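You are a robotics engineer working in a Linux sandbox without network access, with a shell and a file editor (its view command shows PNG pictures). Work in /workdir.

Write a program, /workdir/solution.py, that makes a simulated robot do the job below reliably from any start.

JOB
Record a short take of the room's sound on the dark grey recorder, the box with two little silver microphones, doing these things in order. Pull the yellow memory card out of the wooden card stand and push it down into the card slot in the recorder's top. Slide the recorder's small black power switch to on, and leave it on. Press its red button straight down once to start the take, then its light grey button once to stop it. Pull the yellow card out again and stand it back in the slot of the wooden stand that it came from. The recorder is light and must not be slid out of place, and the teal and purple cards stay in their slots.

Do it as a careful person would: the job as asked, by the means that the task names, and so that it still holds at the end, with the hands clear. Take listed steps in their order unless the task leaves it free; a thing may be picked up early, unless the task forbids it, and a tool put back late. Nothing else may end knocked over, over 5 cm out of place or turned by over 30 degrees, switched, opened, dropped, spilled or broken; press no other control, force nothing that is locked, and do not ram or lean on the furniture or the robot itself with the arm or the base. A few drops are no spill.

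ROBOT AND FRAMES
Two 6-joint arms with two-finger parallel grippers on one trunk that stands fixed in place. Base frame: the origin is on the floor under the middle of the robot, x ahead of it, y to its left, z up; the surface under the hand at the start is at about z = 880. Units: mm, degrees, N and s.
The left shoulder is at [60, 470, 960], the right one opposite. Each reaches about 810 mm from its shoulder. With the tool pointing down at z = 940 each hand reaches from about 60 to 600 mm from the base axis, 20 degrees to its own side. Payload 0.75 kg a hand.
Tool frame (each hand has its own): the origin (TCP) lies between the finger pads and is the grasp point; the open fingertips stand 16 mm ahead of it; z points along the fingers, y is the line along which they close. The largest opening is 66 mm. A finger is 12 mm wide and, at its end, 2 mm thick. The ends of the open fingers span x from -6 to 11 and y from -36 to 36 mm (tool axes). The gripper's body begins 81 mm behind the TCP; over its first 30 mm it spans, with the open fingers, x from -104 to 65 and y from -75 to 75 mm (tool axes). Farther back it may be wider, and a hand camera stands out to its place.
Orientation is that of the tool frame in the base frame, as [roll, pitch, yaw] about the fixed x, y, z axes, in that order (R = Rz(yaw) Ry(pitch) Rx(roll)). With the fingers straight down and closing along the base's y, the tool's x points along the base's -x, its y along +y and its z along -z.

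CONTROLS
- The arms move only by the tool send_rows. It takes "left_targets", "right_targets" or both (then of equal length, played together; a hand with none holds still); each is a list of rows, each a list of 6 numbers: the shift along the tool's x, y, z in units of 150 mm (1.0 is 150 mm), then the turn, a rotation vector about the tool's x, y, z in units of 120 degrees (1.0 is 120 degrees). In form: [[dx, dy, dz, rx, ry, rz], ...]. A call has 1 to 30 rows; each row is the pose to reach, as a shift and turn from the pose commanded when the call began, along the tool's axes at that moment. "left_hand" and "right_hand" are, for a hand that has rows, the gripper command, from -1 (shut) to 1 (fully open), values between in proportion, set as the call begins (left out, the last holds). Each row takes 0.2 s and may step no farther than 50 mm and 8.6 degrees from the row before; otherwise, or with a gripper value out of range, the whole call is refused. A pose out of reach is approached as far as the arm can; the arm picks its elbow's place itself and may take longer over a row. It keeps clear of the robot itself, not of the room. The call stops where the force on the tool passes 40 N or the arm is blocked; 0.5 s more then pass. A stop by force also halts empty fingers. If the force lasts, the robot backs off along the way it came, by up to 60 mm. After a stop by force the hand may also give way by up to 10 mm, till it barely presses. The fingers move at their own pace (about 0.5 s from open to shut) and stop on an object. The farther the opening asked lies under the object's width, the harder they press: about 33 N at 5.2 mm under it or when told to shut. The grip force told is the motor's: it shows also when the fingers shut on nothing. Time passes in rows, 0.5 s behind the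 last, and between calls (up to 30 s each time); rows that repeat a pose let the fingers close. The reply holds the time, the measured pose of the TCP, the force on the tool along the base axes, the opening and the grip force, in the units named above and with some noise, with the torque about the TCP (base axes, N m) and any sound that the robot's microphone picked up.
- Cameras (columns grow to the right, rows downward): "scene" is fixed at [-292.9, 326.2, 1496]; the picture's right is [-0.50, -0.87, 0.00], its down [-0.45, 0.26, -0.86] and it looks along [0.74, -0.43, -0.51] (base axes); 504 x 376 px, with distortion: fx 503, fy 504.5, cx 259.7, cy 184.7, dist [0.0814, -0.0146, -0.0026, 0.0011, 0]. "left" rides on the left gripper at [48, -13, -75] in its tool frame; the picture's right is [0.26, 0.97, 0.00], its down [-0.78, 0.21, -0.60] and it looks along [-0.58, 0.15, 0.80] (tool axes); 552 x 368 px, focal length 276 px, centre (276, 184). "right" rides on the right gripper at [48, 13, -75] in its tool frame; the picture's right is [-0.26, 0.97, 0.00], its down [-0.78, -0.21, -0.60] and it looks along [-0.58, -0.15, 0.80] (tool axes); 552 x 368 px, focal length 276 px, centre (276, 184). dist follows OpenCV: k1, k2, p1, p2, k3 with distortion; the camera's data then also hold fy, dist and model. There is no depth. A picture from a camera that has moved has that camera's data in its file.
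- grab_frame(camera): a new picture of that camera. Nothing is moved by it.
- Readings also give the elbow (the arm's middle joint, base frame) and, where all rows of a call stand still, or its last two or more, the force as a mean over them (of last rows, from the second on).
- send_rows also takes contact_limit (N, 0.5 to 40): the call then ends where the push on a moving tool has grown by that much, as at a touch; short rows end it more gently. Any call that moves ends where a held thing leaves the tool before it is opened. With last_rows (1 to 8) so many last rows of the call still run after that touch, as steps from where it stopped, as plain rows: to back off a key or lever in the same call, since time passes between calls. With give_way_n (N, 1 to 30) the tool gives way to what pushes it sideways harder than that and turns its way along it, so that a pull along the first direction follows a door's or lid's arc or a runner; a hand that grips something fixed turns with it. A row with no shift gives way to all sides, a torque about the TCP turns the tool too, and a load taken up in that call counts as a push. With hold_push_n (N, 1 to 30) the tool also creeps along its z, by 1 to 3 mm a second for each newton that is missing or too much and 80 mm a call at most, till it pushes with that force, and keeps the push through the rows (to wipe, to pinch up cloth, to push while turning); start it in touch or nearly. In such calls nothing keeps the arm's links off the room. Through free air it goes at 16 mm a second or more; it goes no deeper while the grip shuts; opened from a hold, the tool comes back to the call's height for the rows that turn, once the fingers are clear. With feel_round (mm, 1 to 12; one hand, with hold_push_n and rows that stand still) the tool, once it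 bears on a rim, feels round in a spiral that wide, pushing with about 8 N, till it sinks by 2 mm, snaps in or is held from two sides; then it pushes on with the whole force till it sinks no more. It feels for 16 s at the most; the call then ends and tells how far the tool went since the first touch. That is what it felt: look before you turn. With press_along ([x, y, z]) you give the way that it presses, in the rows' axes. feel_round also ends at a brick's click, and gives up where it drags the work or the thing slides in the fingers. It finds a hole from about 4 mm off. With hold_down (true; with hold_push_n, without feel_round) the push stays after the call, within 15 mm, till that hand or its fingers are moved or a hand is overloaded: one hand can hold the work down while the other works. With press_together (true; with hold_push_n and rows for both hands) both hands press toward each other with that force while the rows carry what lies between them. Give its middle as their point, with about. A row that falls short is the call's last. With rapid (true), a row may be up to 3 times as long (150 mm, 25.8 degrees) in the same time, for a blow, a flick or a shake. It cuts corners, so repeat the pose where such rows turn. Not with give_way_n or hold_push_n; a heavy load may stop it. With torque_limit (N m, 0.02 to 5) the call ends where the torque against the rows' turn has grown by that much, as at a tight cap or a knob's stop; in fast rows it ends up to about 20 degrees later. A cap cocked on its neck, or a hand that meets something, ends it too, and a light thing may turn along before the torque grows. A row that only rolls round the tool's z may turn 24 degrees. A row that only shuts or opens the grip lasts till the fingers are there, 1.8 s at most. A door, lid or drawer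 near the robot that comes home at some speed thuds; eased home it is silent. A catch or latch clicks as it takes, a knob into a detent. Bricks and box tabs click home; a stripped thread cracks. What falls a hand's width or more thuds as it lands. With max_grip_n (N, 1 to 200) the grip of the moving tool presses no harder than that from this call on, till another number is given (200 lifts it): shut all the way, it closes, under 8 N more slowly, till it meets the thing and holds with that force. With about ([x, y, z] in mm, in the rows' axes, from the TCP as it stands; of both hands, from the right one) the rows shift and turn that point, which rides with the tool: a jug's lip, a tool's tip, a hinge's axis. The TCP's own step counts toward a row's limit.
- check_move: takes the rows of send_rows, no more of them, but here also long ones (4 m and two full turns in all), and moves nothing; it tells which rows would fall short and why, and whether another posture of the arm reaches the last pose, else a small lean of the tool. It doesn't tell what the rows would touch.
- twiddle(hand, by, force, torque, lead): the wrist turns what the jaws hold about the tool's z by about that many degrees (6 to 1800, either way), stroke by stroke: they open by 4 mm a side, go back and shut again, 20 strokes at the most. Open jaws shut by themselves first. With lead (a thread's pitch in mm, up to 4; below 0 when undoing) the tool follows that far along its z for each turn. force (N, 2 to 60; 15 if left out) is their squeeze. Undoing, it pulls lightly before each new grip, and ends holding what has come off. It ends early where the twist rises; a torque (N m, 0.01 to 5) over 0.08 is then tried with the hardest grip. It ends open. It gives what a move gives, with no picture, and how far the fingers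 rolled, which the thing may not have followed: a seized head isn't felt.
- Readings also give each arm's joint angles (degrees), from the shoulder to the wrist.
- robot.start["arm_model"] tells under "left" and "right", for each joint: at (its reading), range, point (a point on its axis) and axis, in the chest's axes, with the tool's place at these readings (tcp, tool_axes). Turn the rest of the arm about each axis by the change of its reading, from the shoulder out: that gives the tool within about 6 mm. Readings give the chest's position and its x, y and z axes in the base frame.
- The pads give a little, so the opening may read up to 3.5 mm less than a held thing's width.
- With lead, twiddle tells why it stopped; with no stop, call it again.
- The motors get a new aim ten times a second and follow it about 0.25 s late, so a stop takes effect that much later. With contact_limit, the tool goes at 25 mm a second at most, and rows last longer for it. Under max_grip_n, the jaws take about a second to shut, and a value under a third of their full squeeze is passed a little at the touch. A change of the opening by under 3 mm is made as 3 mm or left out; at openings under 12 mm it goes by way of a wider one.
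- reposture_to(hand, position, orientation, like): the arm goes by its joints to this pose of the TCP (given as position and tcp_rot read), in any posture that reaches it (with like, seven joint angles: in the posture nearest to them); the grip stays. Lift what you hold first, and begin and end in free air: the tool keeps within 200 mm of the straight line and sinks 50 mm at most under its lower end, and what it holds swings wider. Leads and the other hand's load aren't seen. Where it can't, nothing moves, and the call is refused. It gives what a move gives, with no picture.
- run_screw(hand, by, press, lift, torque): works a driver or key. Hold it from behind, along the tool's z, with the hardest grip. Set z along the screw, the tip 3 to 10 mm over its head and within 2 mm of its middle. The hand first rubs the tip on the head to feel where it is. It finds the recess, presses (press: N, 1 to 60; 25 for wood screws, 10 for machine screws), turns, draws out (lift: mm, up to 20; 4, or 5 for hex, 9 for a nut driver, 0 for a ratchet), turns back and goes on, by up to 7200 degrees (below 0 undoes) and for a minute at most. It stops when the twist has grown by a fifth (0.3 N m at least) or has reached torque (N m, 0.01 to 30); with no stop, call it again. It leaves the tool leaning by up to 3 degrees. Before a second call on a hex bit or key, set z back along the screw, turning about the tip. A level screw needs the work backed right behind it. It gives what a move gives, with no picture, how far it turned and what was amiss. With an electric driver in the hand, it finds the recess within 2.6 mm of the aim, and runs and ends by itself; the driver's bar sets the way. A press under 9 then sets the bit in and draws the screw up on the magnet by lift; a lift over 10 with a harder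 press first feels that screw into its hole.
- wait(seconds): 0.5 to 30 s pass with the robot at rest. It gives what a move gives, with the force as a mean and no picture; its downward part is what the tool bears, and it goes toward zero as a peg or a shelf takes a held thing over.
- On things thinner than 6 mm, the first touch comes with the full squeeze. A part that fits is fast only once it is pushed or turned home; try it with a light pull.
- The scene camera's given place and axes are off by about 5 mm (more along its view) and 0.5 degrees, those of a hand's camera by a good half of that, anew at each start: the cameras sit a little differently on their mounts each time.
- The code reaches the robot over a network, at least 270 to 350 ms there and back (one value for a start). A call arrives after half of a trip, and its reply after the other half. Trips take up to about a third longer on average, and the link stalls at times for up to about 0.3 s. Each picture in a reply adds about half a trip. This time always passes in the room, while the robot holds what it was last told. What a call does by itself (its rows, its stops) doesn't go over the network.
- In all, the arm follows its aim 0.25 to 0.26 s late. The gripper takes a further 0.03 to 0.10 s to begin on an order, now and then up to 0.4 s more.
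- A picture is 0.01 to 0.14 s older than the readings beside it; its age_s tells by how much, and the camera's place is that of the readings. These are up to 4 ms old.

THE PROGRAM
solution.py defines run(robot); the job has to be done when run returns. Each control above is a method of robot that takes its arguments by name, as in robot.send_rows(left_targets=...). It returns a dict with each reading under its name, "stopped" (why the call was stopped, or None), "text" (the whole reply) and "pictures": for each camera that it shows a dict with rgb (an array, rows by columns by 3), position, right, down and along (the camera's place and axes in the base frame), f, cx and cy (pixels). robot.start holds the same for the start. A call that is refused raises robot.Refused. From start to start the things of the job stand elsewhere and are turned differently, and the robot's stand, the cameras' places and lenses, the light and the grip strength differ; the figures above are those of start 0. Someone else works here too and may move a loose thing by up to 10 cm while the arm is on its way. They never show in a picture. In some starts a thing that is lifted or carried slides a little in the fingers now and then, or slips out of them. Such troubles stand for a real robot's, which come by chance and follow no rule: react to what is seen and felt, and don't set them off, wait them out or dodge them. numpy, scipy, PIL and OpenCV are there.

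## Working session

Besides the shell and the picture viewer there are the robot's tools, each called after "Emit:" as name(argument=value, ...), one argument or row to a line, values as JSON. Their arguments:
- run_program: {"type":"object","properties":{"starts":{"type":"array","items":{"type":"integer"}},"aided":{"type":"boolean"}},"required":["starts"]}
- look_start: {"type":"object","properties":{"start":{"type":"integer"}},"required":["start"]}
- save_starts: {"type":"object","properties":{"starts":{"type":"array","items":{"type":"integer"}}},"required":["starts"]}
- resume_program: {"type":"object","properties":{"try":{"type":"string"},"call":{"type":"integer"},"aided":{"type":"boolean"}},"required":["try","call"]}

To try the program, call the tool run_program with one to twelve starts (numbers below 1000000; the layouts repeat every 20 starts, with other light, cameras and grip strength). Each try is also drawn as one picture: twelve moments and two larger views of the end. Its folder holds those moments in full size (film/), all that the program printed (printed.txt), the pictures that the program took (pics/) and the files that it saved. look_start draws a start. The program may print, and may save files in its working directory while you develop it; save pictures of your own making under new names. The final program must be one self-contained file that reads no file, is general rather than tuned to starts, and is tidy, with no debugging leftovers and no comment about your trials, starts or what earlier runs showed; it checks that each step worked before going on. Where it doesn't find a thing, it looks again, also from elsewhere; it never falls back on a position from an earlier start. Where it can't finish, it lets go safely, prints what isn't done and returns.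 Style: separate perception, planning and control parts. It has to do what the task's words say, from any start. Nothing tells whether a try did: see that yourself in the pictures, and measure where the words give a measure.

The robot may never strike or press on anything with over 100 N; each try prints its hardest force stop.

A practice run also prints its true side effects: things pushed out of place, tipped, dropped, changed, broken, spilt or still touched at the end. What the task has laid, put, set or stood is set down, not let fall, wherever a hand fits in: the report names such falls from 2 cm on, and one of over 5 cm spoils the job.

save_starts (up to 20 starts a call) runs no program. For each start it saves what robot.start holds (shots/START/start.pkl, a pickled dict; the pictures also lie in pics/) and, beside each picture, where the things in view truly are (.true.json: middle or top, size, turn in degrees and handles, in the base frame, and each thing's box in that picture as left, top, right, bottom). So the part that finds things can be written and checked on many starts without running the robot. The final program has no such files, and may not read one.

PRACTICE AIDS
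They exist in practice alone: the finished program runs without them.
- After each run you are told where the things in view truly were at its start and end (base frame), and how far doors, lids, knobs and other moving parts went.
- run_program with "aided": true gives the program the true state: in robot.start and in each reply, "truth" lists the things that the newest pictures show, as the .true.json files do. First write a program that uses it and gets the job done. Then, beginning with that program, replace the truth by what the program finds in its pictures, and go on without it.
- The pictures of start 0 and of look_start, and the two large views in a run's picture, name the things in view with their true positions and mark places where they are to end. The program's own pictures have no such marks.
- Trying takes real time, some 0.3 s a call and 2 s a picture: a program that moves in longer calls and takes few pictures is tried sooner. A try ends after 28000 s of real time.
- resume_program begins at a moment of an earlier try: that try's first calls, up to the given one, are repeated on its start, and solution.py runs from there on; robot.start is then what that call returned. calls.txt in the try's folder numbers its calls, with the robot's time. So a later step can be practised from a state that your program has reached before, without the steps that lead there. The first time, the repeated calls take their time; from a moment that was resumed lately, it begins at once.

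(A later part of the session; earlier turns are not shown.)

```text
truly, at the start (base frame, mm): memory card middle [320.0, 110.0, 902.0], turned -90.0 degrees; recorder's card slot top [365.0, 190.0, 906.0], turned -90.0 degrees; recorder's red button middle [312.0, 300.0, 920.0], slid to -0.0 (shut 0.0, open 2.0); recorder's grey button middle [312.0, 255.0, 920.0], slid to -0.0 (shut 0.0, open 2.0); card stand's left slot top [320.0, 110.0, 886.0], turned -90.0 degrees; lid middle [380.0, -744.0, 1058.0], turned -68.0 degrees; phones knob middle [416.0, -596.0, 960.0], turned to 60.0 degrees (shut 0.0, open 270.0); effects send knob middle [390.0, -534.0, 957.0], turned to 135.0 degrees (shut 0.0, open 270.0); effects bass knob middle [421.0, -532.0, 961.0], turned to 135.0 degrees (shut 0.0, open 270.0); mixer power switch middle [456.0, -598.0, 964.0], slid to -0.0 (shut 0.0, open 12.0); phantom power switch middle [454.0, -566.0, 964.0], slid to -0.0 (shut 0.0, open 12.0); effects pan knob middle [360.0, -535.0, 951.0], turned to 135.0 degrees (shut 0.0, open 270.0); effects treble knob middle [452.0, -531.0, 966.0], turned to 135.0 degrees (shut 0.0, open 270.0); aux send knob middle [389.0, -503.0, 957.0], turned to 135.0 degrees (shut 0.0, open 270.0); aux bass knob middle [419.0, -501.0, 961.0], turned to 135.0 degrees (shut 0.0, open 270.0); aux pan knob middle [358.0, -504.0, 951.0], turned to 135.0 degrees (shut 0.0, open 270.0)
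truly, at the end (base frame, mm): memory card middle [317.0, 110.0, 902.0], turned -87.0 degrees; recorder's card slot top [365.0, 190.0, 906.0], turned -90.0 degrees; recorder power switch middle [318.0, 185.0, 923.0], slid to 12.0 (shut 0.0, open 12.0); recorder's red button middle [312.0, 300.0, 920.0], slid to -0.0 (shut 0.0, open 2.0); recorder's grey button middle [312.0, 255.0, 920.0], slid to -0.0 (shut 0.0, open 2.0); card stand's left slot top [317.0, 110.0, 886.0], turned -89.0 degrees; desk recorder middle [364.0, 245.0, 899.0], turned -90.0 degrees; lid middle [380.0, -744.0, 1058.0], turned -68.0 degrees; phones knob middle [416.0, -596.0, 960.0], turned to 60.0 degrees (shut 0.0, open 270.0); effects send knob middle [390.0, -534.0, 957.0], turned to 135.0 degrees (shut 0.0, open 270.0); effects bass knob middle [421.0, -532.0, 961.0], turned to 135.0 degrees (shut 0.0, open 270.0); mixer power switch middle [456.0, -598.0, 964.0], slid to -0.0 (shut 0.0, open 12.0); phantom power switch middle [454.0, -566.0, 964.0], slid to -0.0 (shut 0.0, open 12.0); effects pan knob middle [360.0, -535.0, 951.0], turned to 135.0 degrees (shut 0.0, open 270.0); effects treble knob middle [452.0, -531.0, 966.0], turned to 135.0 degrees (shut 0.0, open 270.0); aux send knob middle [389.0, -503.0, 957.0], turned to 135.0 degrees (shut 0.0, open 270.0)
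truly, parts that move: recorder's red button slides from 0 (shut) to 2 (open) mm: -0 at the start, -0 to 2 on the way, -0 at the end; recorder's grey button slides from 0 (shut) to 2 (open) mm: -0 at the start, -0 to 2 on the way, -0 at the end; phones knob turns from 0 (shut) to 270 (open) degrees: 60 at the start, 60 to 60 on the way, 60 at the end; effects send knob turns from 0 (shut) to 270 (open) degrees: 135 at the start, 135 to 135 on the way, 135 at the end; effects bass knob turns from 0 (shut) to 270 (open) degrees: 135 at the start, 135 to 135 on the way, 135 at the end; mixer power switch slides from 0 (shut) to 12 (open) mm: -0 at the start, -0 to -0 on the way, -0 at the end; phantom power switch slides from 0 (shut) to 12 (open) mm: -0 at the start, -0 to -0 on the way, -0 at the end; effects pan knob turns from 0 (shut) to 270 (open) degrees: 135 at the start, 135 to 135 on the way, 135 at the end
The take is recorded and the yellow card is back in the stand.

start 5011: the program ran to its end; ended at 304 s after 241 calls; force stops 0; side effects: none; picture: runs/049_start5011/film.png
truly, at the start (base frame, mm): memory card middle [500.0, 45.0, 902.0], turned -90.0 degrees; recorder power switch middle [486.0, 120.0, 923.0], slid to 0.0 (shut 0.0, open 12.0); recorder's red button middle [492.0, 235.0, 920.0], slid to -0.0 (shut 0.0, open 2.0); recorder's grey button middle [492.0, 190.0, 920.0], slid to -0.0 (shut 0.0, open 2.0); card stand's left slot top [500.0, 45.0, 886.0], turned -90.0 degrees; lid middle [380.0, -744.0, 1058.0], turned -68.0 degrees; guitar lead middle [520.0, -459.0, 1152.0]; phones knob middle [416.0, -596.0, 960.0], turned to 60.0 degrees (shut 0.0, open 270.0); effects send knob middle [390.0, -534.0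, 957.0], turned to 135.0 degrees (shut 0.0, open 270.0); effects bass knob middle [421.0, -532.0, 961.0], turned to 135.0 degrees (shut 0.0, open 270.0); mixer power switch middle [456.0, -598.0, 964.0], slid to -0.0 (shut 0.0, open 12.0); phantom power switch middle [454.0, -566.0, 964.0], slid to -0.0 (shut 0.0, open 12.0); effects treble knob middle [452.0, -531.0, 966.0], turned to 135.0 degrees (shut 0.0, open 270.0); effects pan knob middle [360.0, -535.0, 951.0], turned to 135.0 degrees (shut 0.0, open 270.0); aux send knob middle [389.0, -503.0, 957.0], turned to 135.0 degrees (shut 0.0, open 270.0); aux bass knob middle [419.0, -501.0, 961.0], turned to 135.0 degrees (shut 0.0, open 270.0)
truly, at the end (base frame, mm): memory card middle [500.0, 46.0, 902.0], turned -90.0 degrees; recorder's card slot top [545.0, 125.0, 906.0], turned -90.0 degrees; recorder power switch middle [498.0, 120.0, 923.0], slid to 11.9 (shut 0.0, open 12.0); recorder's red button middle [492.0, 235.0, 920.0], slid to -0.0 (shut 0.0, open 2.0); recorder's grey button middle [492.0, 190.0, 920.0], slid to -0.0 (shut 0.0, open 2.0); card stand's left slot top [500.0, 45.0, 886.0], turned -90.0 degrees; lid middle [380.0, -744.0, 1058.0], turned -68.0 degrees; guitar lead middle [520.0, -459.0, 1152.0]; phones knob middle [416.0, -596.0, 960.0], turned to 60.0 degrees (shut 0.0, open 270.0); effects send knob middle [390.0, -534.0, 957.0], turned to 135.0 degrees (shut 0.0, open 270.0); effects bass knob middle [421.0, -532.0, 961.0], turned to 135.0 degrees (shut 0.0, open 270.0); mixer power switch middle [456.0, -598.0, 964.0], slid to -0.0 (shut 0.0, open 12.0); phantom power switch middle [454.0, -566.0, 964.0], slid to -0.0 (shut 0.0, open 12.0); effects treble knob middle [452.0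, -531.0, 966.0], turned to 135.0 degrees (shut 0.0, open 270.0); effects pan knob middle [360.0, -535.0, 951.0], turned to 135.0 degrees (shut 0.0, open 270.0); aux send knob middle [389.0, -503.0, 957.0], turned to 135.0 degrees (shut 0.0, open 270.0)
truly, parts that move: recorder power switch slides from 0 (shut) to 12 (open) mm: 0 at the start, 0 to 11.9 on the way, 11.9 at the end; recorder's red button slides from 0 (shut) to 2 (open) mm: -0 at the start, -0 to 2 on the way, -0 at the end; recorder's grey button slides from 0 (shut) to 2 (open) mm: -0 at the start, -0 to 2 on the way, -0 at the end; phones knob turns from 0 (shut) to 270 (open) degrees: 60 at the start, 60 to 60 on the way, 60 at the end; effects send knob turns from 0 (shut) to 270 (open) degrees: 135 at the start, 135 to 135 on the way, 135 at the end; effects bass knob turns from 0 (shut) to 270 (open) degrees: 135 at the start, 135 to 135 on the way, 135 at the end; mixer power switch slides from 0 (shut) to 12 (open) mm: -0 at the start, -0 to -0 on the way, -0 at the end; phantom power switch slides from 0 (shut) to 12 (open) mm: -0 at the start, -0 to -0 on the way, -0 at the end
Trying again: the card doesn't slip into the recorder's slot.
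The take is recorded and the yellow card is back in the stand.

start 5013: the program ran to its end; ended at 352 s after 306 calls; force stops 0; side effects: none; picture: runs/049_start5013/film.png
truly, at the start (base frame, mm): memory card middle [462.0, 45.0, 902.0], turned -90.0 degrees; recorder's card slot top [507.0, 125.0, 906.0], turned -90.0 degrees; recorder power switch middle [448.0, 120.0, 923.0], slid to 0.0 (shut 0.0, open 12.0); recorder's red button middle [454.0, 235.0, 920.0], slid to -0.0 (shut 0.0, open 2.0); recorder's grey button middle [454.0, 190.0, 920.0], slid to -0.0 (shut 0.0, open 2.0); card stand's left slot top [462.0, 45.0, 886.0], turned -90.0 degrees; lid middle [312.0, -216.0, 1137.0], turned -90.0 degrees; water jug middle [312.0, -214.0, 1010.0], turned -90.0 degrees; memory card middle [462.0, -45.0, 902.0], turned -90.0 degrees; memory card middle [462.0, 0.0, 902.0], turned -90.0 degrees; card stand middle [462.0, 0.0, 889.0], turned -90.0 degrees; desk recorder middle [506.0, 180.0, 899.0], turned -90.0 degrees; desk lamp button middle [482.0, -170.0, 902.0], slid to -0.0 (shut 0.0, open 2.0); red desk lamp middle [535.0, -263.0, 1063.0], turned -90.0 degrees; microphone cable middle [373.0, -345.0, 1023.0]; lid middle [438.0, -295.0, 927.0], turned -90.0 degrees
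truly, at the end (base frame, mm): memory card middle [464.0, 44.0, 902.0], turned -88.0 degrees; recorder's card slot top [509.0, 124.0, 906.0], turned -90.0 degrees; recorder power switch middle [462.0, 119.0, 923.0], slid to 12.0 (shut 0.0, open 12.0); recorder's red button middle [455.0, 234.0, 920.0], slid to -0.0 (shut 0.0, open 2.0); recorder's grey button middle [455.0, 189.0, 920.0], slid to -0.0 (shut 0.0, open 2.0); card stand's left slot top [463.0, 45.0, 886.0], turned -90.0 degrees; lid middle [312.0, -216.0, 1137.0], turned -90.0 degrees; water jug middle [312.0, -214.0, 1010.0], turned -90.0 degrees; memory card middle [462.0, -45.0, 902.0], turned -90.0 degrees; memory card middle [463.0, 0.0, 902.0], turned -90.0 degrees; card stand middle [463.0, 0.0, 889.0], turned -90.0 degrees; desk lamp button middle [482.0, -170.0, 902.0], slid to -0.0 (shut 0.0, open 2.0); red desk lamp middle [535.0, -263.0, 1063.0], turned -90.0 degrees; desk recorder middle [508.0, 179.0, 899.0], turned -90.0 degrees; microphone cable middle [373.0, -345.0, 1023.0]; lid middle [438.0, -295.0, 927.0], turned -90.0 degrees
truly, parts that move: recorder power switch slides from 0 (shut) to 12 (open) mm: 0 at the start, 0 to 12 on the way, 12 at the end; recorder's red button slides from 0 (shut) to 2 (open) mm: -0 at the start, -0 to 2 on the way, -0 at the end; recorder's grey button slides from 0 (shut) to 2 (open) mm: -0 at the start, -0 to 2 on the way, -0 at the end; desk lamp button slides from 0 (shut) to 2 (open) mm: -0 at the start, -0 to -0 on the way, -0 at the end; microphone send knob turns from 0 (shut) to 270 (open) degrees: 135 at the start, 135 to 135 on the way, 135 at the end; microphone bass knob turns from 0 (shut) to 270 (open) degrees: 135 at the start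, 135 to 135 on the way, 135 at the end; centre first drawer slides from 0 (shut) to 260 (open) mm: 0 at the start, 0 to 0 on the way, 0 at the end
Trying again: the card doesn't slip into the card stand's slot.
Trying again: the card doesn't slip into the card stand's slot.
The take is recorded and the yellow card is back in the stand.

start 5014: the program ran to its end; ended at 244 s after 207 calls; force stops 0; side effects: none; picture: runs/049_start5014/film.png
truly, at the start (base frame, mm): memory card middle [370.0, 159.0, 902.0], turned -90.0 degrees; recorder's card slot top [415.0, 239.0, 906.0], turned -90.0 degrees; recorder power switch middle [356.0, 234.0, 923.0], slid to 0.0 (shut 0.0, open 12.0); recorder's red button middle [362.0, 349.0, 920.0], slid to -0.0 (shut 0.0, open 2.0); recorder's grey button middle [362.0, 304.0, 920.0], slid to -0.0 (shut 0.0, open 2.0); card stand's left slot top [370.0, 159.0, 886.0], turned -90.0 degrees; aux channel fader middle [315.0, -458.0, 939.0], slid to -0.0 (shut 0.0, open 56.0); effects channel fader middle [317.0, -489.0, 939.0], slid to -0.0 (shut 0.0, open 56.0); computer channel fader middle [314.0, -427.0, 939.0], slid to -0.0 (shut 0.0, open 56.0); keys channel fader middle [313.0, -396.0, 939.0], slid to -0.0 (shut 0.0, open 56.0); main fader middle [319.0, -550.0, 939.0], slid to -0.0 (shut 0.0, open 56.0); aux pan knob middle [408.0, -454.0, 951.0], turned to 135.0 degrees (shut 0.0, open 270.0); guitar channel fader middle [311.0, -365.0, 939.0], slid to -0.0 (shut 0.0, open 56.0); effects pan knob middle [410.0, -485.0, 951.0], turned to 135.0 degrees (shut 0.0, open 270.0); computer pan knob middle [407.0, -423.0, 951.0], turned to 135.0 degrees (shut 0.0, open 270.0); keys pan knob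 middle [406.0, -392.0, 951.0], turned to 135.0 degrees (shut 0.0, open 270.0)
truly, at the end (base frame, mm): memory card middle [372.0, 158.0, 902.0], turned -88.0 degrees; recorder's card slot top [417.0, 239.0, 906.0], turned -89.0 degrees; recorder power switch middle [370.0, 233.0, 923.0], slid to 12.0 (shut 0.0, open 12.0); recorder's red button middle [363.0, 348.0, 920.0], slid to -0.0 (shut 0.0, open 2.0); recorder's grey button middle [364.0, 303.0, 920.0], slid to -0.0 (shut 0.0, open 2.0); card stand's left slot top [371.0, 159.0, 886.0], turned -90.0 degrees; aux channel fader middle [315.0, -458.0, 939.0], slid to -0.0 (shut 0.0, open 56.0); effects channel fader middle [317.0, -489.0, 939.0], slid to -0.0 (shut 0.0, open 56.0); computer channel fader middle [314.0, -427.0, 939.0], slid to -0.0 (shut 0.0, open 56.0); keys channel fader middle [313.0, -396.0, 939.0], slid to -0.0 (shut 0.0, open 56.0); main fader middle [319.0, -550.0, 939.0], slid to -0.0 (shut 0.0, open 56.0); aux pan knob middle [408.0, -454.0, 951.0], turned to 135.0 degrees (shut 0.0, open 270.0); guitar channel fader middle [311.0, -365.0, 939.0], slid to -0.0 (shut 0.0, open 56.0); effects pan knob middle [410.0, -485.0, 951.0], turned to 135.0 degrees (shut 0.0, open 270.0); computer pan knob middle [407.0, -423.0, 951.0], turned to 135.0 degrees (shut 0.0, open 270.0); keys pan knob middle [406.0, -392.0, 951.0], turned to 135.0 degrees (shut 0.0, open 270.0)
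truly, parts that move: recorder power switch slides from 0 (shut) to 12 (open) mm: 0 at the start, 0 to 12 on the way, 12 at the end; recorder's red button slides from 0 (shut) to 2 (open) mm: -0 at the start, -0 to 2 on the way, -0 at the end; recorder's grey button slides from 0 (shut) to 2 (open) mm: -0 at the start, -0 to 2 on the way, -0 at the end; aux channel fader slides from 0 (shut) to 56 (open) mm: -0 at the start, -0 to -0 on the way, -0 at the end; effects channel fader slides from 0 (shut) to 56 (open) mm: -0 at the start, -0 to -0 on the way, -0 at the end; computer channel fader slides from 0 (shut) to 56 (open) mm: -0 at the start, -0 to -0 on the way, -0 at the end; keys channel fader slides from 0 (shut) to 56 (open) mm: -0 at the start, -0 to -0 on the way, -0 at the end; main fader slides from 0 (shut) to 56 (open) mm: -0 at the start, -0 to -0 on the way, -0 at the end
The take is recorded and the yellow card is back in the stand.

start 5015: the program ran to its end; ended at 335 s after 277 calls; force stops 0; side effects: none; picture: runs/049_start5015/film.png
truly, at the start (base frame, mm): memory card middle [487.0, 95.0, 902.0], turned -90.0 degrees; recorder's card slot top [532.0, 175.0, 906.0], turned -90.0 degrees; recorder power switch middle [473.0, 170.0, 923.0], slid to 0.0 (shut 0.0, open 12.0); recorder's red button middle [479.0, 285.0, 920.0], slid to -0.0 (shut 0.0, open 2.0); recorder's grey button middle [479.0, 240.0, 920.0], slid to -0.0 (shut 0.0, open 2.0); card stand's left slot top [487.0, 95.0, 886.0], turned -90.0 degrees; aux channel fader middle [265.0, -458.0, 939.0], slid to -0.0 (shut 0.0, open 56.0); effects channel fader middle [267.0, -489.0, 939.0], slid to -0.0 (shut 0.0, open 56.0); aux pan knob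 middle [358.0, -454.0, 951.0], turned to 135.0 degrees (shut 0.0, open 270.0); effects pan knob middle [360.0, -485.0, 951.0], turned to 135.0 degrees (shut 0.0, open 270.0); computer channel fader middle [264.0, -427.0, 939.0], slid to -0.0 (shut 0.0, open 56.0); computer pan knob middle [357.0, -423.0, 951.0], turned to 135.0 degrees (shut 0.0, open 270.0); aux send knob middle [389.0, -453.0, 957.0], turned to 135.0 degrees (shut 0.0, open 270.0); effects send knob middle [390.0, -484.0, 957.0], turned to 135.0 degrees (shut 0.0, open 270.0); keys channel fader middle [263.0, -396.0, 939.0], slid to -0.0 (shut 0.0, open 56.0); computer send knob middle [387.0, -422.0, 957.0], turned to 135.0 degrees (shut 0.0, open 270.0)
truly, at the end (base frame, mm): memory card middle [487.0, 96.0, 902.0], turned -89.0 degrees; recorder's card slot top [532.0, 174.0, 906.0], turned -90.0 degrees; recorder power switch middle [485.0, 169.0, 923.0], slid to 12.0 (shut 0.0, open 12.0); recorder's red button middle [480.0, 284.0, 920.0], slid to -0.0 (shut 0.0, open 2.0); recorder's grey button middle [479.0, 239.0, 920.0], slid to -0.0 (shut 0.0, open 2.0); card stand's left slot top [487.0, 95.0, 886.0], turned -90.0 degrees; aux channel fader middle [265.0, -458.0, 939.0], slid to -0.0 (shut 0.0, open 56.0); effects channel fader middle [267.0, -489.0, 939.0], slid to -0.0 (shut 0.0, open 56.0); aux pan knob middle [358.0, -454.0, 951.0], turned to 135.0 degrees (shut 0.0, open 270.0); effects pan knob middle [360.0, -485.0, 951.0], turned to 135.0 degrees (shut 0.0, open 270.0); computer channel fader middle [264.0, -427.0, 939.0], slid to -0.0 (shut 0.0, open 56.0); computer pan knob middle [357.0, -423.0, 951.0], turned to 135.0 degrees (shut 0.0, open 270.0); aux send knob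 middle [389.0, -453.0, 957.0], turned to 135.0 degrees (shut 0.0, open 270.0); effects send knob middle [390.0, -484.0, 957.0], turned to 135.0 degrees (shut 0.0, open 270.0); keys channel fader middle [263.0, -396.0, 939.0], slid to -0.0 (shut 0.0, open 56.0); main fader middle [269.0, -550.0, 939.0], slid to -0.0 (shut 0.0, open 56.0)
truly, parts that move: recorder power switch slides from 0 (shut) to 12 (open) mm: 0 at the start, 0 to 12 on the way, 12 at the end; recorder's red button slides from 0 (shut) to 2 (open) mm: -0 at the start, -0 to 2 on the way, -0 at the end; recorder's grey button slides from 0 (shut) to 2 (open) mm: -0 at the start, -0 to 2 on the way, -0 at the end; aux channel fader slides from 0 (shut) to 56 (open) mm: -0 at the start, -0 to -0 on the way, -0 at the end; effects channel fader slides from 0 (shut) to 56 (open) mm: -0 at the start, -0 to -0 on the way, -0 at the end; aux pan knob turns from 0 (shut) to 270 (open) degrees: 135 at the start, 135 to 135 on the way, 135 at the end; effects pan knob turns from 0 (shut) to 270 (open) degrees: 135 at the start, 135 to 135 on the way, 135 at the end; computer channel fader slides from 0 (shut) to 56 (open) mm: -0 at the start, -0 to -0 on the way, -0 at the end
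Trying again: the card doesn't slip into the card stand's slot.
The take is recorded and the yellow card is back in the stand.

start 5016: the program ran to its end; ended at 342 s after 276 calls; force stops 0; side effects: none; picture: runs/049_start5016/film.png
truly, at the start (base frame, mm): memory card middle [484.0, 45.0, 902.0], turned -90.0 degrees; recorder's card slot top [529.0, 125.0, 906.0], turned -90.0 degrees; recorder power switch middle [470.0, 120.0, 923.0], slid to 0.0 (shut 0.0, open 12.0); recorder's red button middle [476.0, 235.0, 920.0], slid to -0.0 (shut 0.0, open 2.0); recorder's grey button middle [476.0, 190.0, 920.0], slid to -0.0 (shut 0.0, open 2.0); card stand's left slot top [484.0, 45.0, 886.0], turned -90.0 degrees; effects channel fader middle [367.0, -539.0, 939.0], slid to -0.0 (shut 0.0, open 56.0); aux channel fader middle [365.0, -508.0, 939.0], slid to -0.0 (shut 0.0, open 56.0); main fader middle [369.0, -600.0, 939.0], slid to -0.0 (shut 0.0, open 56.0); computer channel fader middle [364.0, -477.0, 939.0], slid to -0.0 (shut 0.0, open 56.0); keys channel fader middle [363.0, -446.0, 939.0], slid to -0.0 (shut 0.0, open 56.0); guitar channel fader middle [361.0, -415.0, 939.0], slid to -0.0 (shut 0.0, open 56.0); effects pan knob middle [460.0, -535.0, 951.0], turned to 135.0 degrees (shut 0.0, open 270.0); aux pan knob middle [458.0, -504.0, 951.0], turned to 135.0 degrees (shut 0.0, open 270.0); desk recorder middle [528.0, 180.0, 899.0], turned -90.0 degrees; computer pan knob middle [457.0, -473.0, 951.0], turned to 135.0 degrees (shut 0.0, open 270.0)
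truly, at the end (base frame, mm): memory card middle [483.0, 44.0, 902.0], turned -87.0 degrees; recorder's card slot top [529.0, 125.0, 906.0], turned -90.0 degrees; recorder power switch middle [482.0, 120.0, 923.0], slid to 12.0 (shut 0.0, open 12.0); recorder's red button middle [476.0, 235.0, 920.0], slid to -0.0 (shut 0.0, open 2.0); recorder's grey button middle [476.0, 190.0, 920.0], slid to -0.0 (shut 0.0, open 2.0); card stand's left slot top [483.0, 44.0, 886.0], turned -90.0 degrees; effects channel fader middle [367.0, -539.0, 939.0], slid to -0.0 (shut 0.0, open 56.0); aux channel fader middle [365.0, -508.0, 939.0], slid to -0.0 (shut 0.0, open 56.0); main fader middle [369.0, -600.0, 939.0], slid to -0.0 (shut 0.0, open 56.0); keys channel fader middle [363.0, -446.0, 939.0], slid to -0.0 (shut 0.0, open 56.0); guitar channel fader middle [361.0, -415.0, 939.0], slid to -0.0 (shut 0.0, open 56.0); effects pan knob middle [460.0, -535.0, 951.0], turned to 135.0 degrees (shut 0.0, open 270.0); aux pan knob middle [458.0, -504.0, 951.0], turned to 135.0 degrees (shut 0.0, open 270.0); desk recorder middle [528.0, 180.0, 899.0], turned -90.0 degrees; computer pan knob middle [457.0, -473.0, 951.0], turned to 135.0 degrees (shut 0.0, open 270.0); microphone channel fader middle [360.0, -384.0, 939.0], slid to -0.0 (shut 0.0, open 56.0)
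truly, parts that move: recorder power switch slides from 0 (shut) to 12 (open) mm: 0 at the start, 0 to 12 on the way, 12 at the end; recorder's red button slides from 0 (shut) to 2 (open) mm: -0 at the start, -0 to 2 on the way, -0 at the end; recorder's grey button slides from 0 (shut) to 2 (open) mm: -0 at the start, -0 to 2 on the way, -0 at the end; effects channel fader slides from 0 (shut) to 56 (open) mm: -0 at the start, -0 to -0 on the way, -0 at the end; aux channel fader slides from 0 (shut) to 56 (open) mm: -0 at the start, -0 to -0 on the way, -0 at the end; main fader slides from 0 (shut) to 56 (open) mm: -0 at the start, -0 to -0 on the way, -0 at the end; computer channel fader slides from 0 (shut) to 56 (open) mm: -0 at the start, -0 to -0 on the way, -0 at the end; keys channel fader slides from 0 (shut) to 56 (open) mm: -0 at the start, -0 to -0 on the way, -0 at the end
Trying again: the card doesn't slip into the recorder's slot.
The take is recorded and the yellow card is back in the stand.

start 5017: the program ran to its end; ended at 308 s after 251 calls; force stops 0; side effects: none; picture: runs/049_start5017/film.png
truly, at the start (base frame, mm): memory card middle [526.0, 45.0, 902.0], turned -90.0 degrees; recorder's card slot top [571.0, 125.0, 906.0], turned -90.0 degrees; recorder power switch middle [512.0, 120.0, 923.0], slid to 0.0 (shut 0.0, open 12.0); recorder's red button middle [518.0, 235.0, 920.0], slid to -0.0 (shut 0.0, open 2.0); recorder's grey button middle [518.0, 190.0, 920.0], slid to -0.0 (shut 0.0, open 2.0); card stand's left slot top [526.0, 45.0, 886.0], turned -90.0 degrees; lid middle [430.0, -744.0, 1058.0], turned -68.0 degrees; effects pan knob middle [410.0, -535.0, 951.0], turned to 135.0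 degrees (shut 0.0, open 270.0); phones knob middle [466.0, -596.0, 960.0], turned to 60.0 degrees (shut 0.0, open 270.0); effects send knob middle [440.0, -534.0, 957.0], turned to 135.0 degrees (shut 0.0, open 270.0); effects bass knob middle [471.0, -532.0, 961.0], turned to 135.0 degrees (shut 0.0, open 270.0); aux pan knob middle [408.0, -504.0, 951.0], turned to 135.0 degrees (shut 0.0, open 270.0); aux send knob middle [439.0, -503.0, 957.0], turned to 135.0 degrees (shut 0.0, open 270.0); mixer power switch middle [506.0, -598.0, 964.0], slid to -0.0 (shut 0.0, open 12.0); phantom power switch middle [504.0, -566.0, 964.0], slid to -0.0 (shut 0.0, open 12.0); guitar lead middle [570.0, -459.0, 1152.0]
truly, at the end (base frame, mm): memory card middle [525.0, 44.0, 902.0], turned -88.0 degrees; recorder's card slot top [573.0, 125.0, 906.0], turned -89.0 degrees; recorder power switch middle [526.0, 119.0, 923.0], slid to 12.0 (shut 0.0, open 12.0); recorder's red button middle [519.0, 234.0, 920.0], slid to -0.0 (shut 0.0, open 2.0); recorder's grey button middle [519.0, 189.0, 920.0], slid to -0.0 (shut 0.0, open 2.0); card stand's left slot top [526.0, 45.0, 886.0], turned -90.0 degrees; lid middle [430.0, -744.0, 1058.0], turned -68.0 degrees; effects pan knob middle [410.0, -535.0, 951.0], turned to 135.0 degrees (shut 0.0, open 270.0); phones knob middle [466.0, -596.0, 960.0], turned to 60.0 degrees (shut 0.0, open 270.0); effects send knob middle [440.0, -534.0, 957.0], turned to 135.0 degrees (shut 0.0, open 270.0); effects bass knob middle [471.0, -532.0, 961.0], turned to 135.0 degrees (shut 0.0, open 270.0); aux pan knob middle [408.0, -504.0, 951.0], turned to 135.0 degrees (shut 0.0, open 270.0); aux send knob middle [439.0, -503.0, 957.0], turned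 to 135.0 degrees (shut 0.0, open 270.0); phantom power switch middle [504.0, -566.0, 964.0], slid to -0.0 (shut 0.0, open 12.0); mixer power switch middle [506.0, -598.0, 964.0], slid to -0.0 (shut 0.0, open 12.0); guitar lead middle [570.0, -459.0, 1152.0]
truly, parts that move: recorder power switch slides from 0 (shut) to 12 (open) mm: 0 at the start, 0 to 12 on the way, 12 at the end; recorder's red button slides from 0 (shut) to 2 (open) mm: -0 at the start, -0 to 2 on the way, -0 at the end; recorder's grey button slides from 0 (shut) to 2 (open) mm: -0 at the start, -0 to 2 on the way, -0 at the end; effects pan knob turns from 0 (shut) to 270 (open) degrees: 135 at the start, 135 to 135 on the way, 135 at the end; phones knob turns from 0 (shut) to 270 (open) degrees: 60 at the start, 60 to 60 on the way, 60 at the end; effects send knob turns from 0 (shut) to 270 (open) degrees: 135 at the start, 135 to 135 on the way, 135 at the end; effects bass knob turns from 0 (shut) to 270 (open) degrees: 135 at the start, 135 to 135 on the way, 135 at the end; aux pan knob turns from 0 (shut) to 270 (open) degrees: 135 at the start, 135 to 135 on the way, 135 at the end
Trying again: the fingers didn't get round the card.
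The take is recorded and the yellow card is back in the stand.

start 5018: the program ran to its end; ended at 301 s after 256 calls; force stops 0; side effects: none; picture: runs/049_start5018/film.png
truly, at the start (base frame, mm): memory card middle [488.0, 95.0, 902.0], turned -90.0 degrees; recorder's card slot top [533.0, 175.0, 906.0], turned -90.0 degrees; recorder power switch middle [474.0, 170.0, 923.0], slid to 0.0 (shut 0.0, open 12.0); recorder's red button middle [480.0, 285.0, 920.0], slid to -0.0 (shut 0.0, open 2.0); recorder's grey button middle [480.0, 240.0, 920.0], slid to -0.0 (shut 0.0, open 2.0); card stand's left slot top [488.0, 95.0, 886.0], turned -90.0 degrees; aux channel fader middle [265.0, -458.0, 939.0], slid to -0.0 (shut 0.0, open 56.0); aux pan knob middle [358.0, -454.0, 951.0], turned to 135.0 degrees (shut 0.0, open 270.0); effects channel fader middle [267.0, -489.0, 939.0], slid to -0.0 (shut 0.0, open 56.0); effects pan knob middle [360.0, -485.0, 951.0], turned to 135.0 degrees (shut 0.0, open 270.0); computer channel fader middle [264.0, -427.0, 939.0], slid to -0.0 (shut 0.0, open 56.0); computer pan knob middle [357.0, -423.0, 951.0], turned to 135.0 degrees (shut 0.0, open 270.0); aux send knob middle [389.0, -453.0, 957.0], turned to 135.0 degrees (shut 0.0, open 270.0); effects send knob middle [390.0, -484.0, 957.0], turned to 135.0 degrees (shut 0.0, open 270.0); keys channel fader middle [263.0, -396.0, 939.0], slid to -0.0 (shut 0.0, open 56.0); computer send knob middle [387.0, -422.0, 957.0], turned to 135.0 degrees (shut 0.0, open 270.0)
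truly, at the end (base frame, mm): memory card middle [488.0, 94.0, 902.0], turned -88.0 degrees; recorder's card slot top [533.0, 175.0, 906.0], turned -90.0 degrees; recorder power switch middle [486.0, 170.0, 923.0], slid to 12.0 (shut 0.0, open 12.0); recorder's red button middle [480.0, 285.0, 920.0], slid to -0.0 (shut 0.0, open 2.0); recorder's grey button middle [480.0, 240.0, 920.0], slid to -0.0 (shut 0.0, open 2.0); card stand's left slot top [487.0, 95.0, 886.0], turned -90.0 degrees; aux channel fader middle [265.0, -458.0, 939.0], slid to -0.0 (shut 0.0, open 56.0); aux pan knob middle [358.0, -454.0, 951.0], turned to 135.0 degrees (shut 0.0, open 270.0); effects channel fader middle [267.0, -489.0, 939.0], slid to -0.0 (shut 0.0, open 56.0); effects pan knob middle [360.0, -485.0, 951.0], turned to 135.0 degrees (shut 0.0, open 270.0); computer channel fader middle [264.0, -427.0, 939.0], slid to -0.0 (shut 0.0, open 56.0); computer pan knob middle [357.0, -423.0, 951.0], turned to 135.0 degrees (shut 0.0, open 270.0); aux send knob middle [389.0, -453.0, 957.0], turned to 135.0 degrees (shut 0.0, open 270.0); effects send knob middle [390.0, -484.0, 957.0], turned to 135.0 degrees (shut 0.0, open 270.0); keys channel fader middle [263.0, -396.0, 939.0], slid to -0.0 (shut 0.0, open 56.0); computer send knob middle [387.0, -422.0, 957.0], turned to 135.0 degrees (shut 0.0, open 270.0)
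truly, parts that move: recorder power switch slides from 0 (shut) to 12 (open) mm: 0 at the start, 0 to 12 on the way, 12 at the end; recorder's red button slides from 0 (shut) to 2 (open) mm: -0 at the start, -0 to 2 on the way, -0 at the end; recorder's grey button slides from 0 (shut) to 2 (open) mm: -0 at the start, -0 to 2 on the way, -0 at the end; aux channel fader slides from 0 (shut) to 56 (open) mm: -0 at the start, -0 to -0 on the way, -0 at the end; aux pan knob turns from 0 (shut) to 270 (open) degrees: 135 at the start, 135 to 135 on the way, 135 at the end; effects channel fader slides from 0 (shut) to 56 (open) mm: -0 at the start, -0 to -0 on the way, -0 at the end; effects pan knob turns from 0 (shut) to 270 (open) degrees: 135 at the start, 135 to 135 on the way, 135 at the end; computer channel fader slides from 0 (shut) to 56 (open) mm: -0 at the start, -0 to -0 on the way, -0 at the end
Trying again: the fingers didn't get round the card.
The take is recorded and the yellow card is back in the stand.

start 5019: the program ran to its end; ended at 271 s after 238 calls; force stops 0; side effects: none; picture: runs/049_start5019/film.png
truly, at the start (base frame, mm): memory card middle [281.0, 45.0, 902.0], turned -90.0 degrees; recorder's card slot top [326.0, 125.0, 906.0], turned -90.0 degrees; recorder's red button middle [273.0, 235.0, 920.0], slid to -0.0 (shut 0.0, open 2.0); recorder's grey button middle [273.0, 190.0, 920.0], slid to -0.0 (shut 0.0, open 2.0); card stand's left slot top [281.0, 45.0, 886.0], turned -90.0 degrees; lid middle [380.0, -744.0, 1058.0], turned -68.0 degrees; guitar lead middle [520.0, -459.0, 1152.0]; phones knob middle [416.0, -596.0, 960.0], turned to 60.0 degrees (shut 0.0, open 270.0); effects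 send knob middle [390.0, -534.0, 957.0], turned to 135.0 degrees (shut 0.0, open 270.0); effects bass knob middle [421.0, -532.0, 961.0], turned to 135.0 degrees (shut 0.0, open 270.0); phantom power switch middle [454.0, -566.0, 964.0], slid to -0.0 (shut 0.0, open 12.0); mixer power switch middle [456.0, -598.0, 964.0], slid to -0.0 (shut 0.0, open 12.0); effects treble knob middle [452.0, -531.0, 966.0], turned to 135.0 degrees (shut 0.0, open 270.0); effects pan knob middle [360.0, -535.0, 951.0], turned to 135.0 degrees (shut 0.0, open 270.0); aux send knob middle [389.0, -503.0, 957.0], turned to 135.0 degrees (shut 0.0, open 270.0); aux bass knob middle [419.0, -501.0, 961.0], turned to 135.0 degrees (shut 0.0, open 270.0)
truly, at the end (base frame, mm): memory card middle [281.0, 44.0, 902.0], turned -89.0 degrees; recorder's card slot top [326.0, 125.0, 906.0], turned -90.0 degrees; recorder power switch middle [279.0, 120.0, 923.0], slid to 11.8 (shut 0.0, open 12.0); recorder's red button middle [273.0, 235.0, 920.0], slid to -0.0 (shut 0.0, open 2.0); recorder's grey button middle [273.0, 190.0, 920.0], slid to -0.0 (shut 0.0, open 2.0); card stand's left slot top [281.0, 45.0, 886.0], turned -90.0 degrees; desk recorder middle [325.0, 180.0, 899.0], turned -90.0 degrees; lid middle [380.0, -744.0, 1058.0], turned -68.0 degrees; guitar lead middle [520.0, -459.0, 1152.0]; phones knob middle [416.0, -596.0, 960.0], turned to 60.0 degrees (shut 0.0, open 270.0); effects send knob middle [390.0, -534.0, 957.0], turned to 135.0 degrees (shut 0.0, open 270.0); effects bass knob middle [421.0, -532.0, 961.0], turned to 135.0 degrees (shut 0.0, open 270.0); phantom power switch middle [454.0, -566.0, 964.0], slid to -0.0 (shut 0.0, open 12.0); mixer power switch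 middle [456.0, -598.0, 964.0], slid to -0.0 (shut 0.0, open 12.0); effects treble knob middle [452.0, -531.0, 966.0], turned to 135.0 degrees (shut 0.0, open 270.0); effects pan knob middle [360.0, -535.0, 951.0], turned to 135.0 degrees (shut 0.0, open 270.0)
truly, parts that move: recorder's red button slides from 0 (shut) to 2 (open) mm: -0 at the start, -0 to 2 on the way, -0 at the end; recorder's grey button slides from 0 (shut) to 2 (open) mm: -0 at the start, -0 to 2 on the way, -0 at the end; phones knob turns from 0 (shut) to 270 (open) degrees: 60 at the start, 60 to 60 on the way, 60 at the end; effects send knob turns from 0 (shut) to 270 (open) degrees: 135 at the start, 135 to 135 on the way, 135 at the end; effects bass knob turns from 0 (shut) to 270 (open) degrees: 135 at the start, 135 to 135 on the way, 135 at the end; phantom power switch slides from 0 (shut) to 12 (open) mm: -0 at the start, -0 to -0 on the way, -0 at the end; mixer power switch slides from 0 (shut) to 12 (open) mm: -0 at the start, -0 to -0 on the way, -0 at the end; effects treble knob turns from 0 (shut) to 270 (open) degrees: 135 at the start, 135 to 135 on the way, 135 at the end
The take is recorded and the yellow card is back in the stand.
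```

```bash
cd /workdir
python tools/verify.py 049; cmp solution.py tools/final_v5.py && echo same; grep -n "open(\|pickle\|truth\|import\|#" solution.py | cut -c1-170; python -m pyflakes solution.py 2>&1 | head; grep -l bounced runs/049*/printed.txt
```

```text
same
6:import collections
7:import itertools
9:import cv2
10:import numpy as np
11:from scipy.ndimage import gaussian_filter1d, map_coordinates, maximum_filter
12:from scipy.spatial.transform import Rotation
14:# ---------------------------------------------------------------------------- the things' shapes
48:# ---------------------------------------------------------------------------- geometry
94:# ---------------------------------------------------------------------------- perception: pictures
253:# ---------------------------------------------------------------------------- perception: models
332:# ---------------------------------------------------------------------------- perception: colours
408:# ---------------------------------------------------------------------------- perception: tracking
549:# ---------------------------------------------------------------------------- perception: card, switch, display
649:# ---------------------------------------------------------------------------- planning
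653:SHOULDER_BACK = -33.0  # The upper arm leans back no farther, as the room behind it isn't seen.
655:# Tilts of the hand towards the robot, in the order of choice. A tilt adds reach and keeps the wrist
656:# away from what stands behind the things; the card needs little of it, its label is seen best with much.
748:# ---------------------------------------------------------------------------- control
840:    # Viewpoints as (fingertip in the thing's frame, tilts): open fingers frame the thing, shut ones stand beside it.
854:    # ---- looking
926:    # ---- moving
996:# ---------------------------------------------------------------------------- the job
1007:    # Shoulder angles of a press, and of its sequels if no click comes; an even, brisk pace keeps the finger from wavering.
1039:    # ---- finding things
1055:    # ---- the card
1155:    # ---- the recorder's controls
1215:    # ---- ending
python3.13: No module named pyflakes
```

View /workdir/pics/a.png

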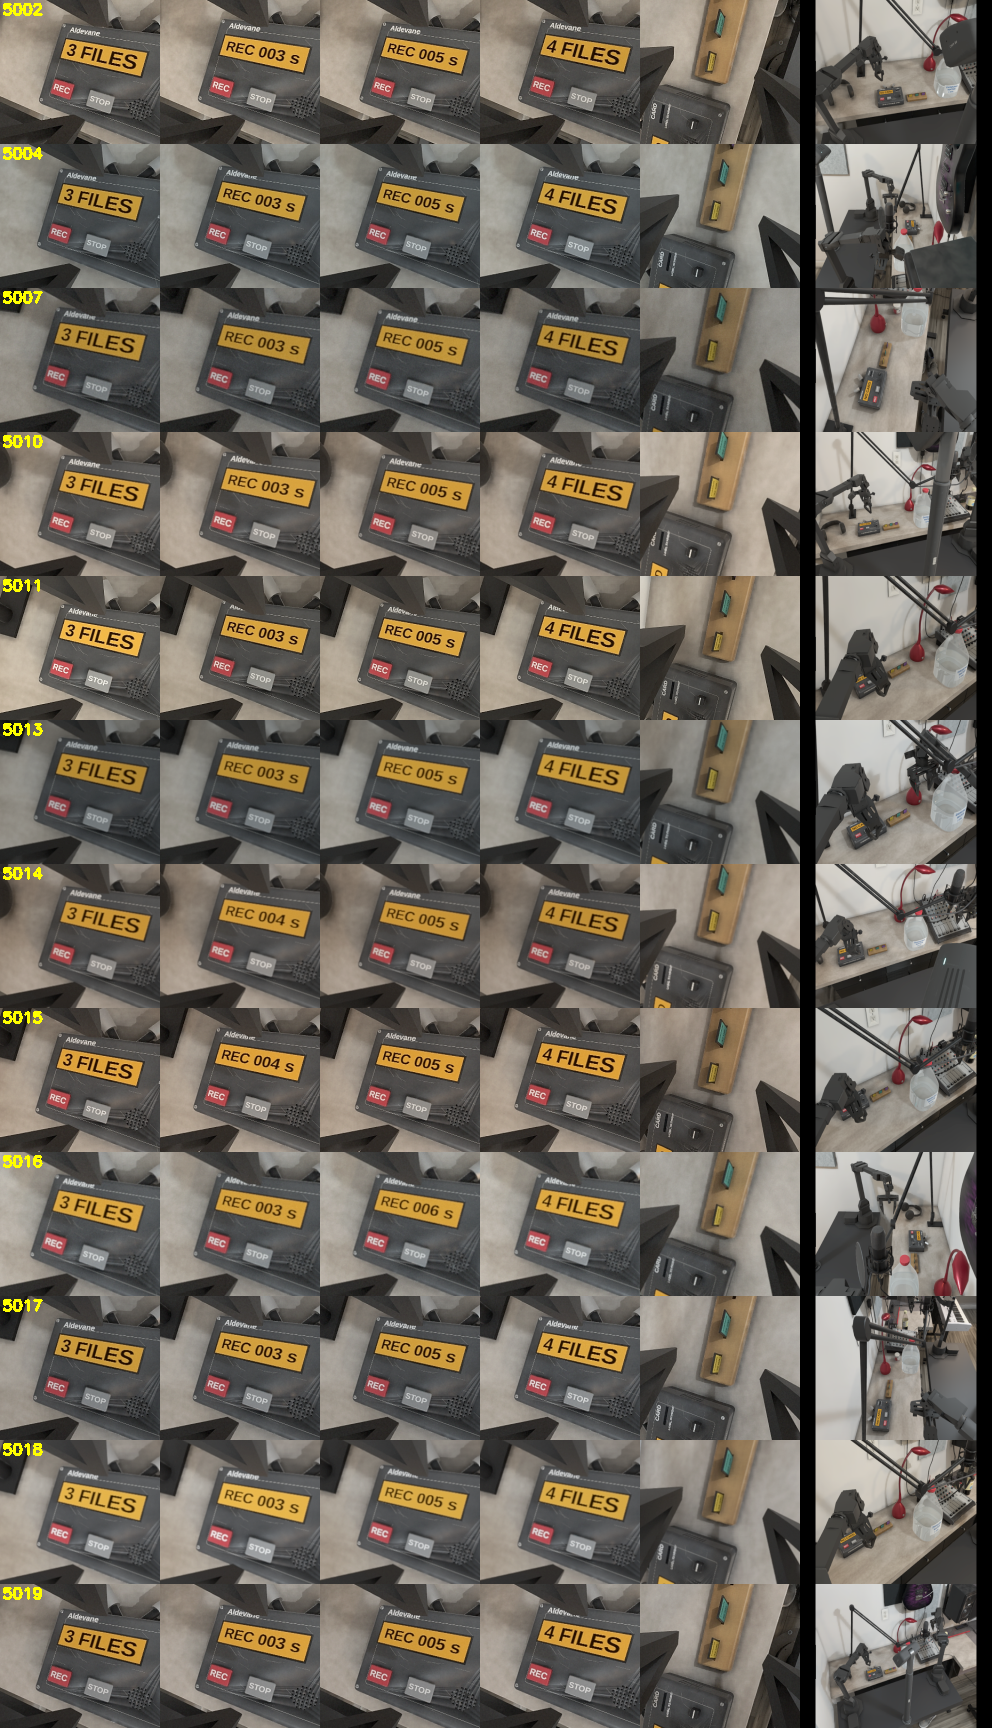

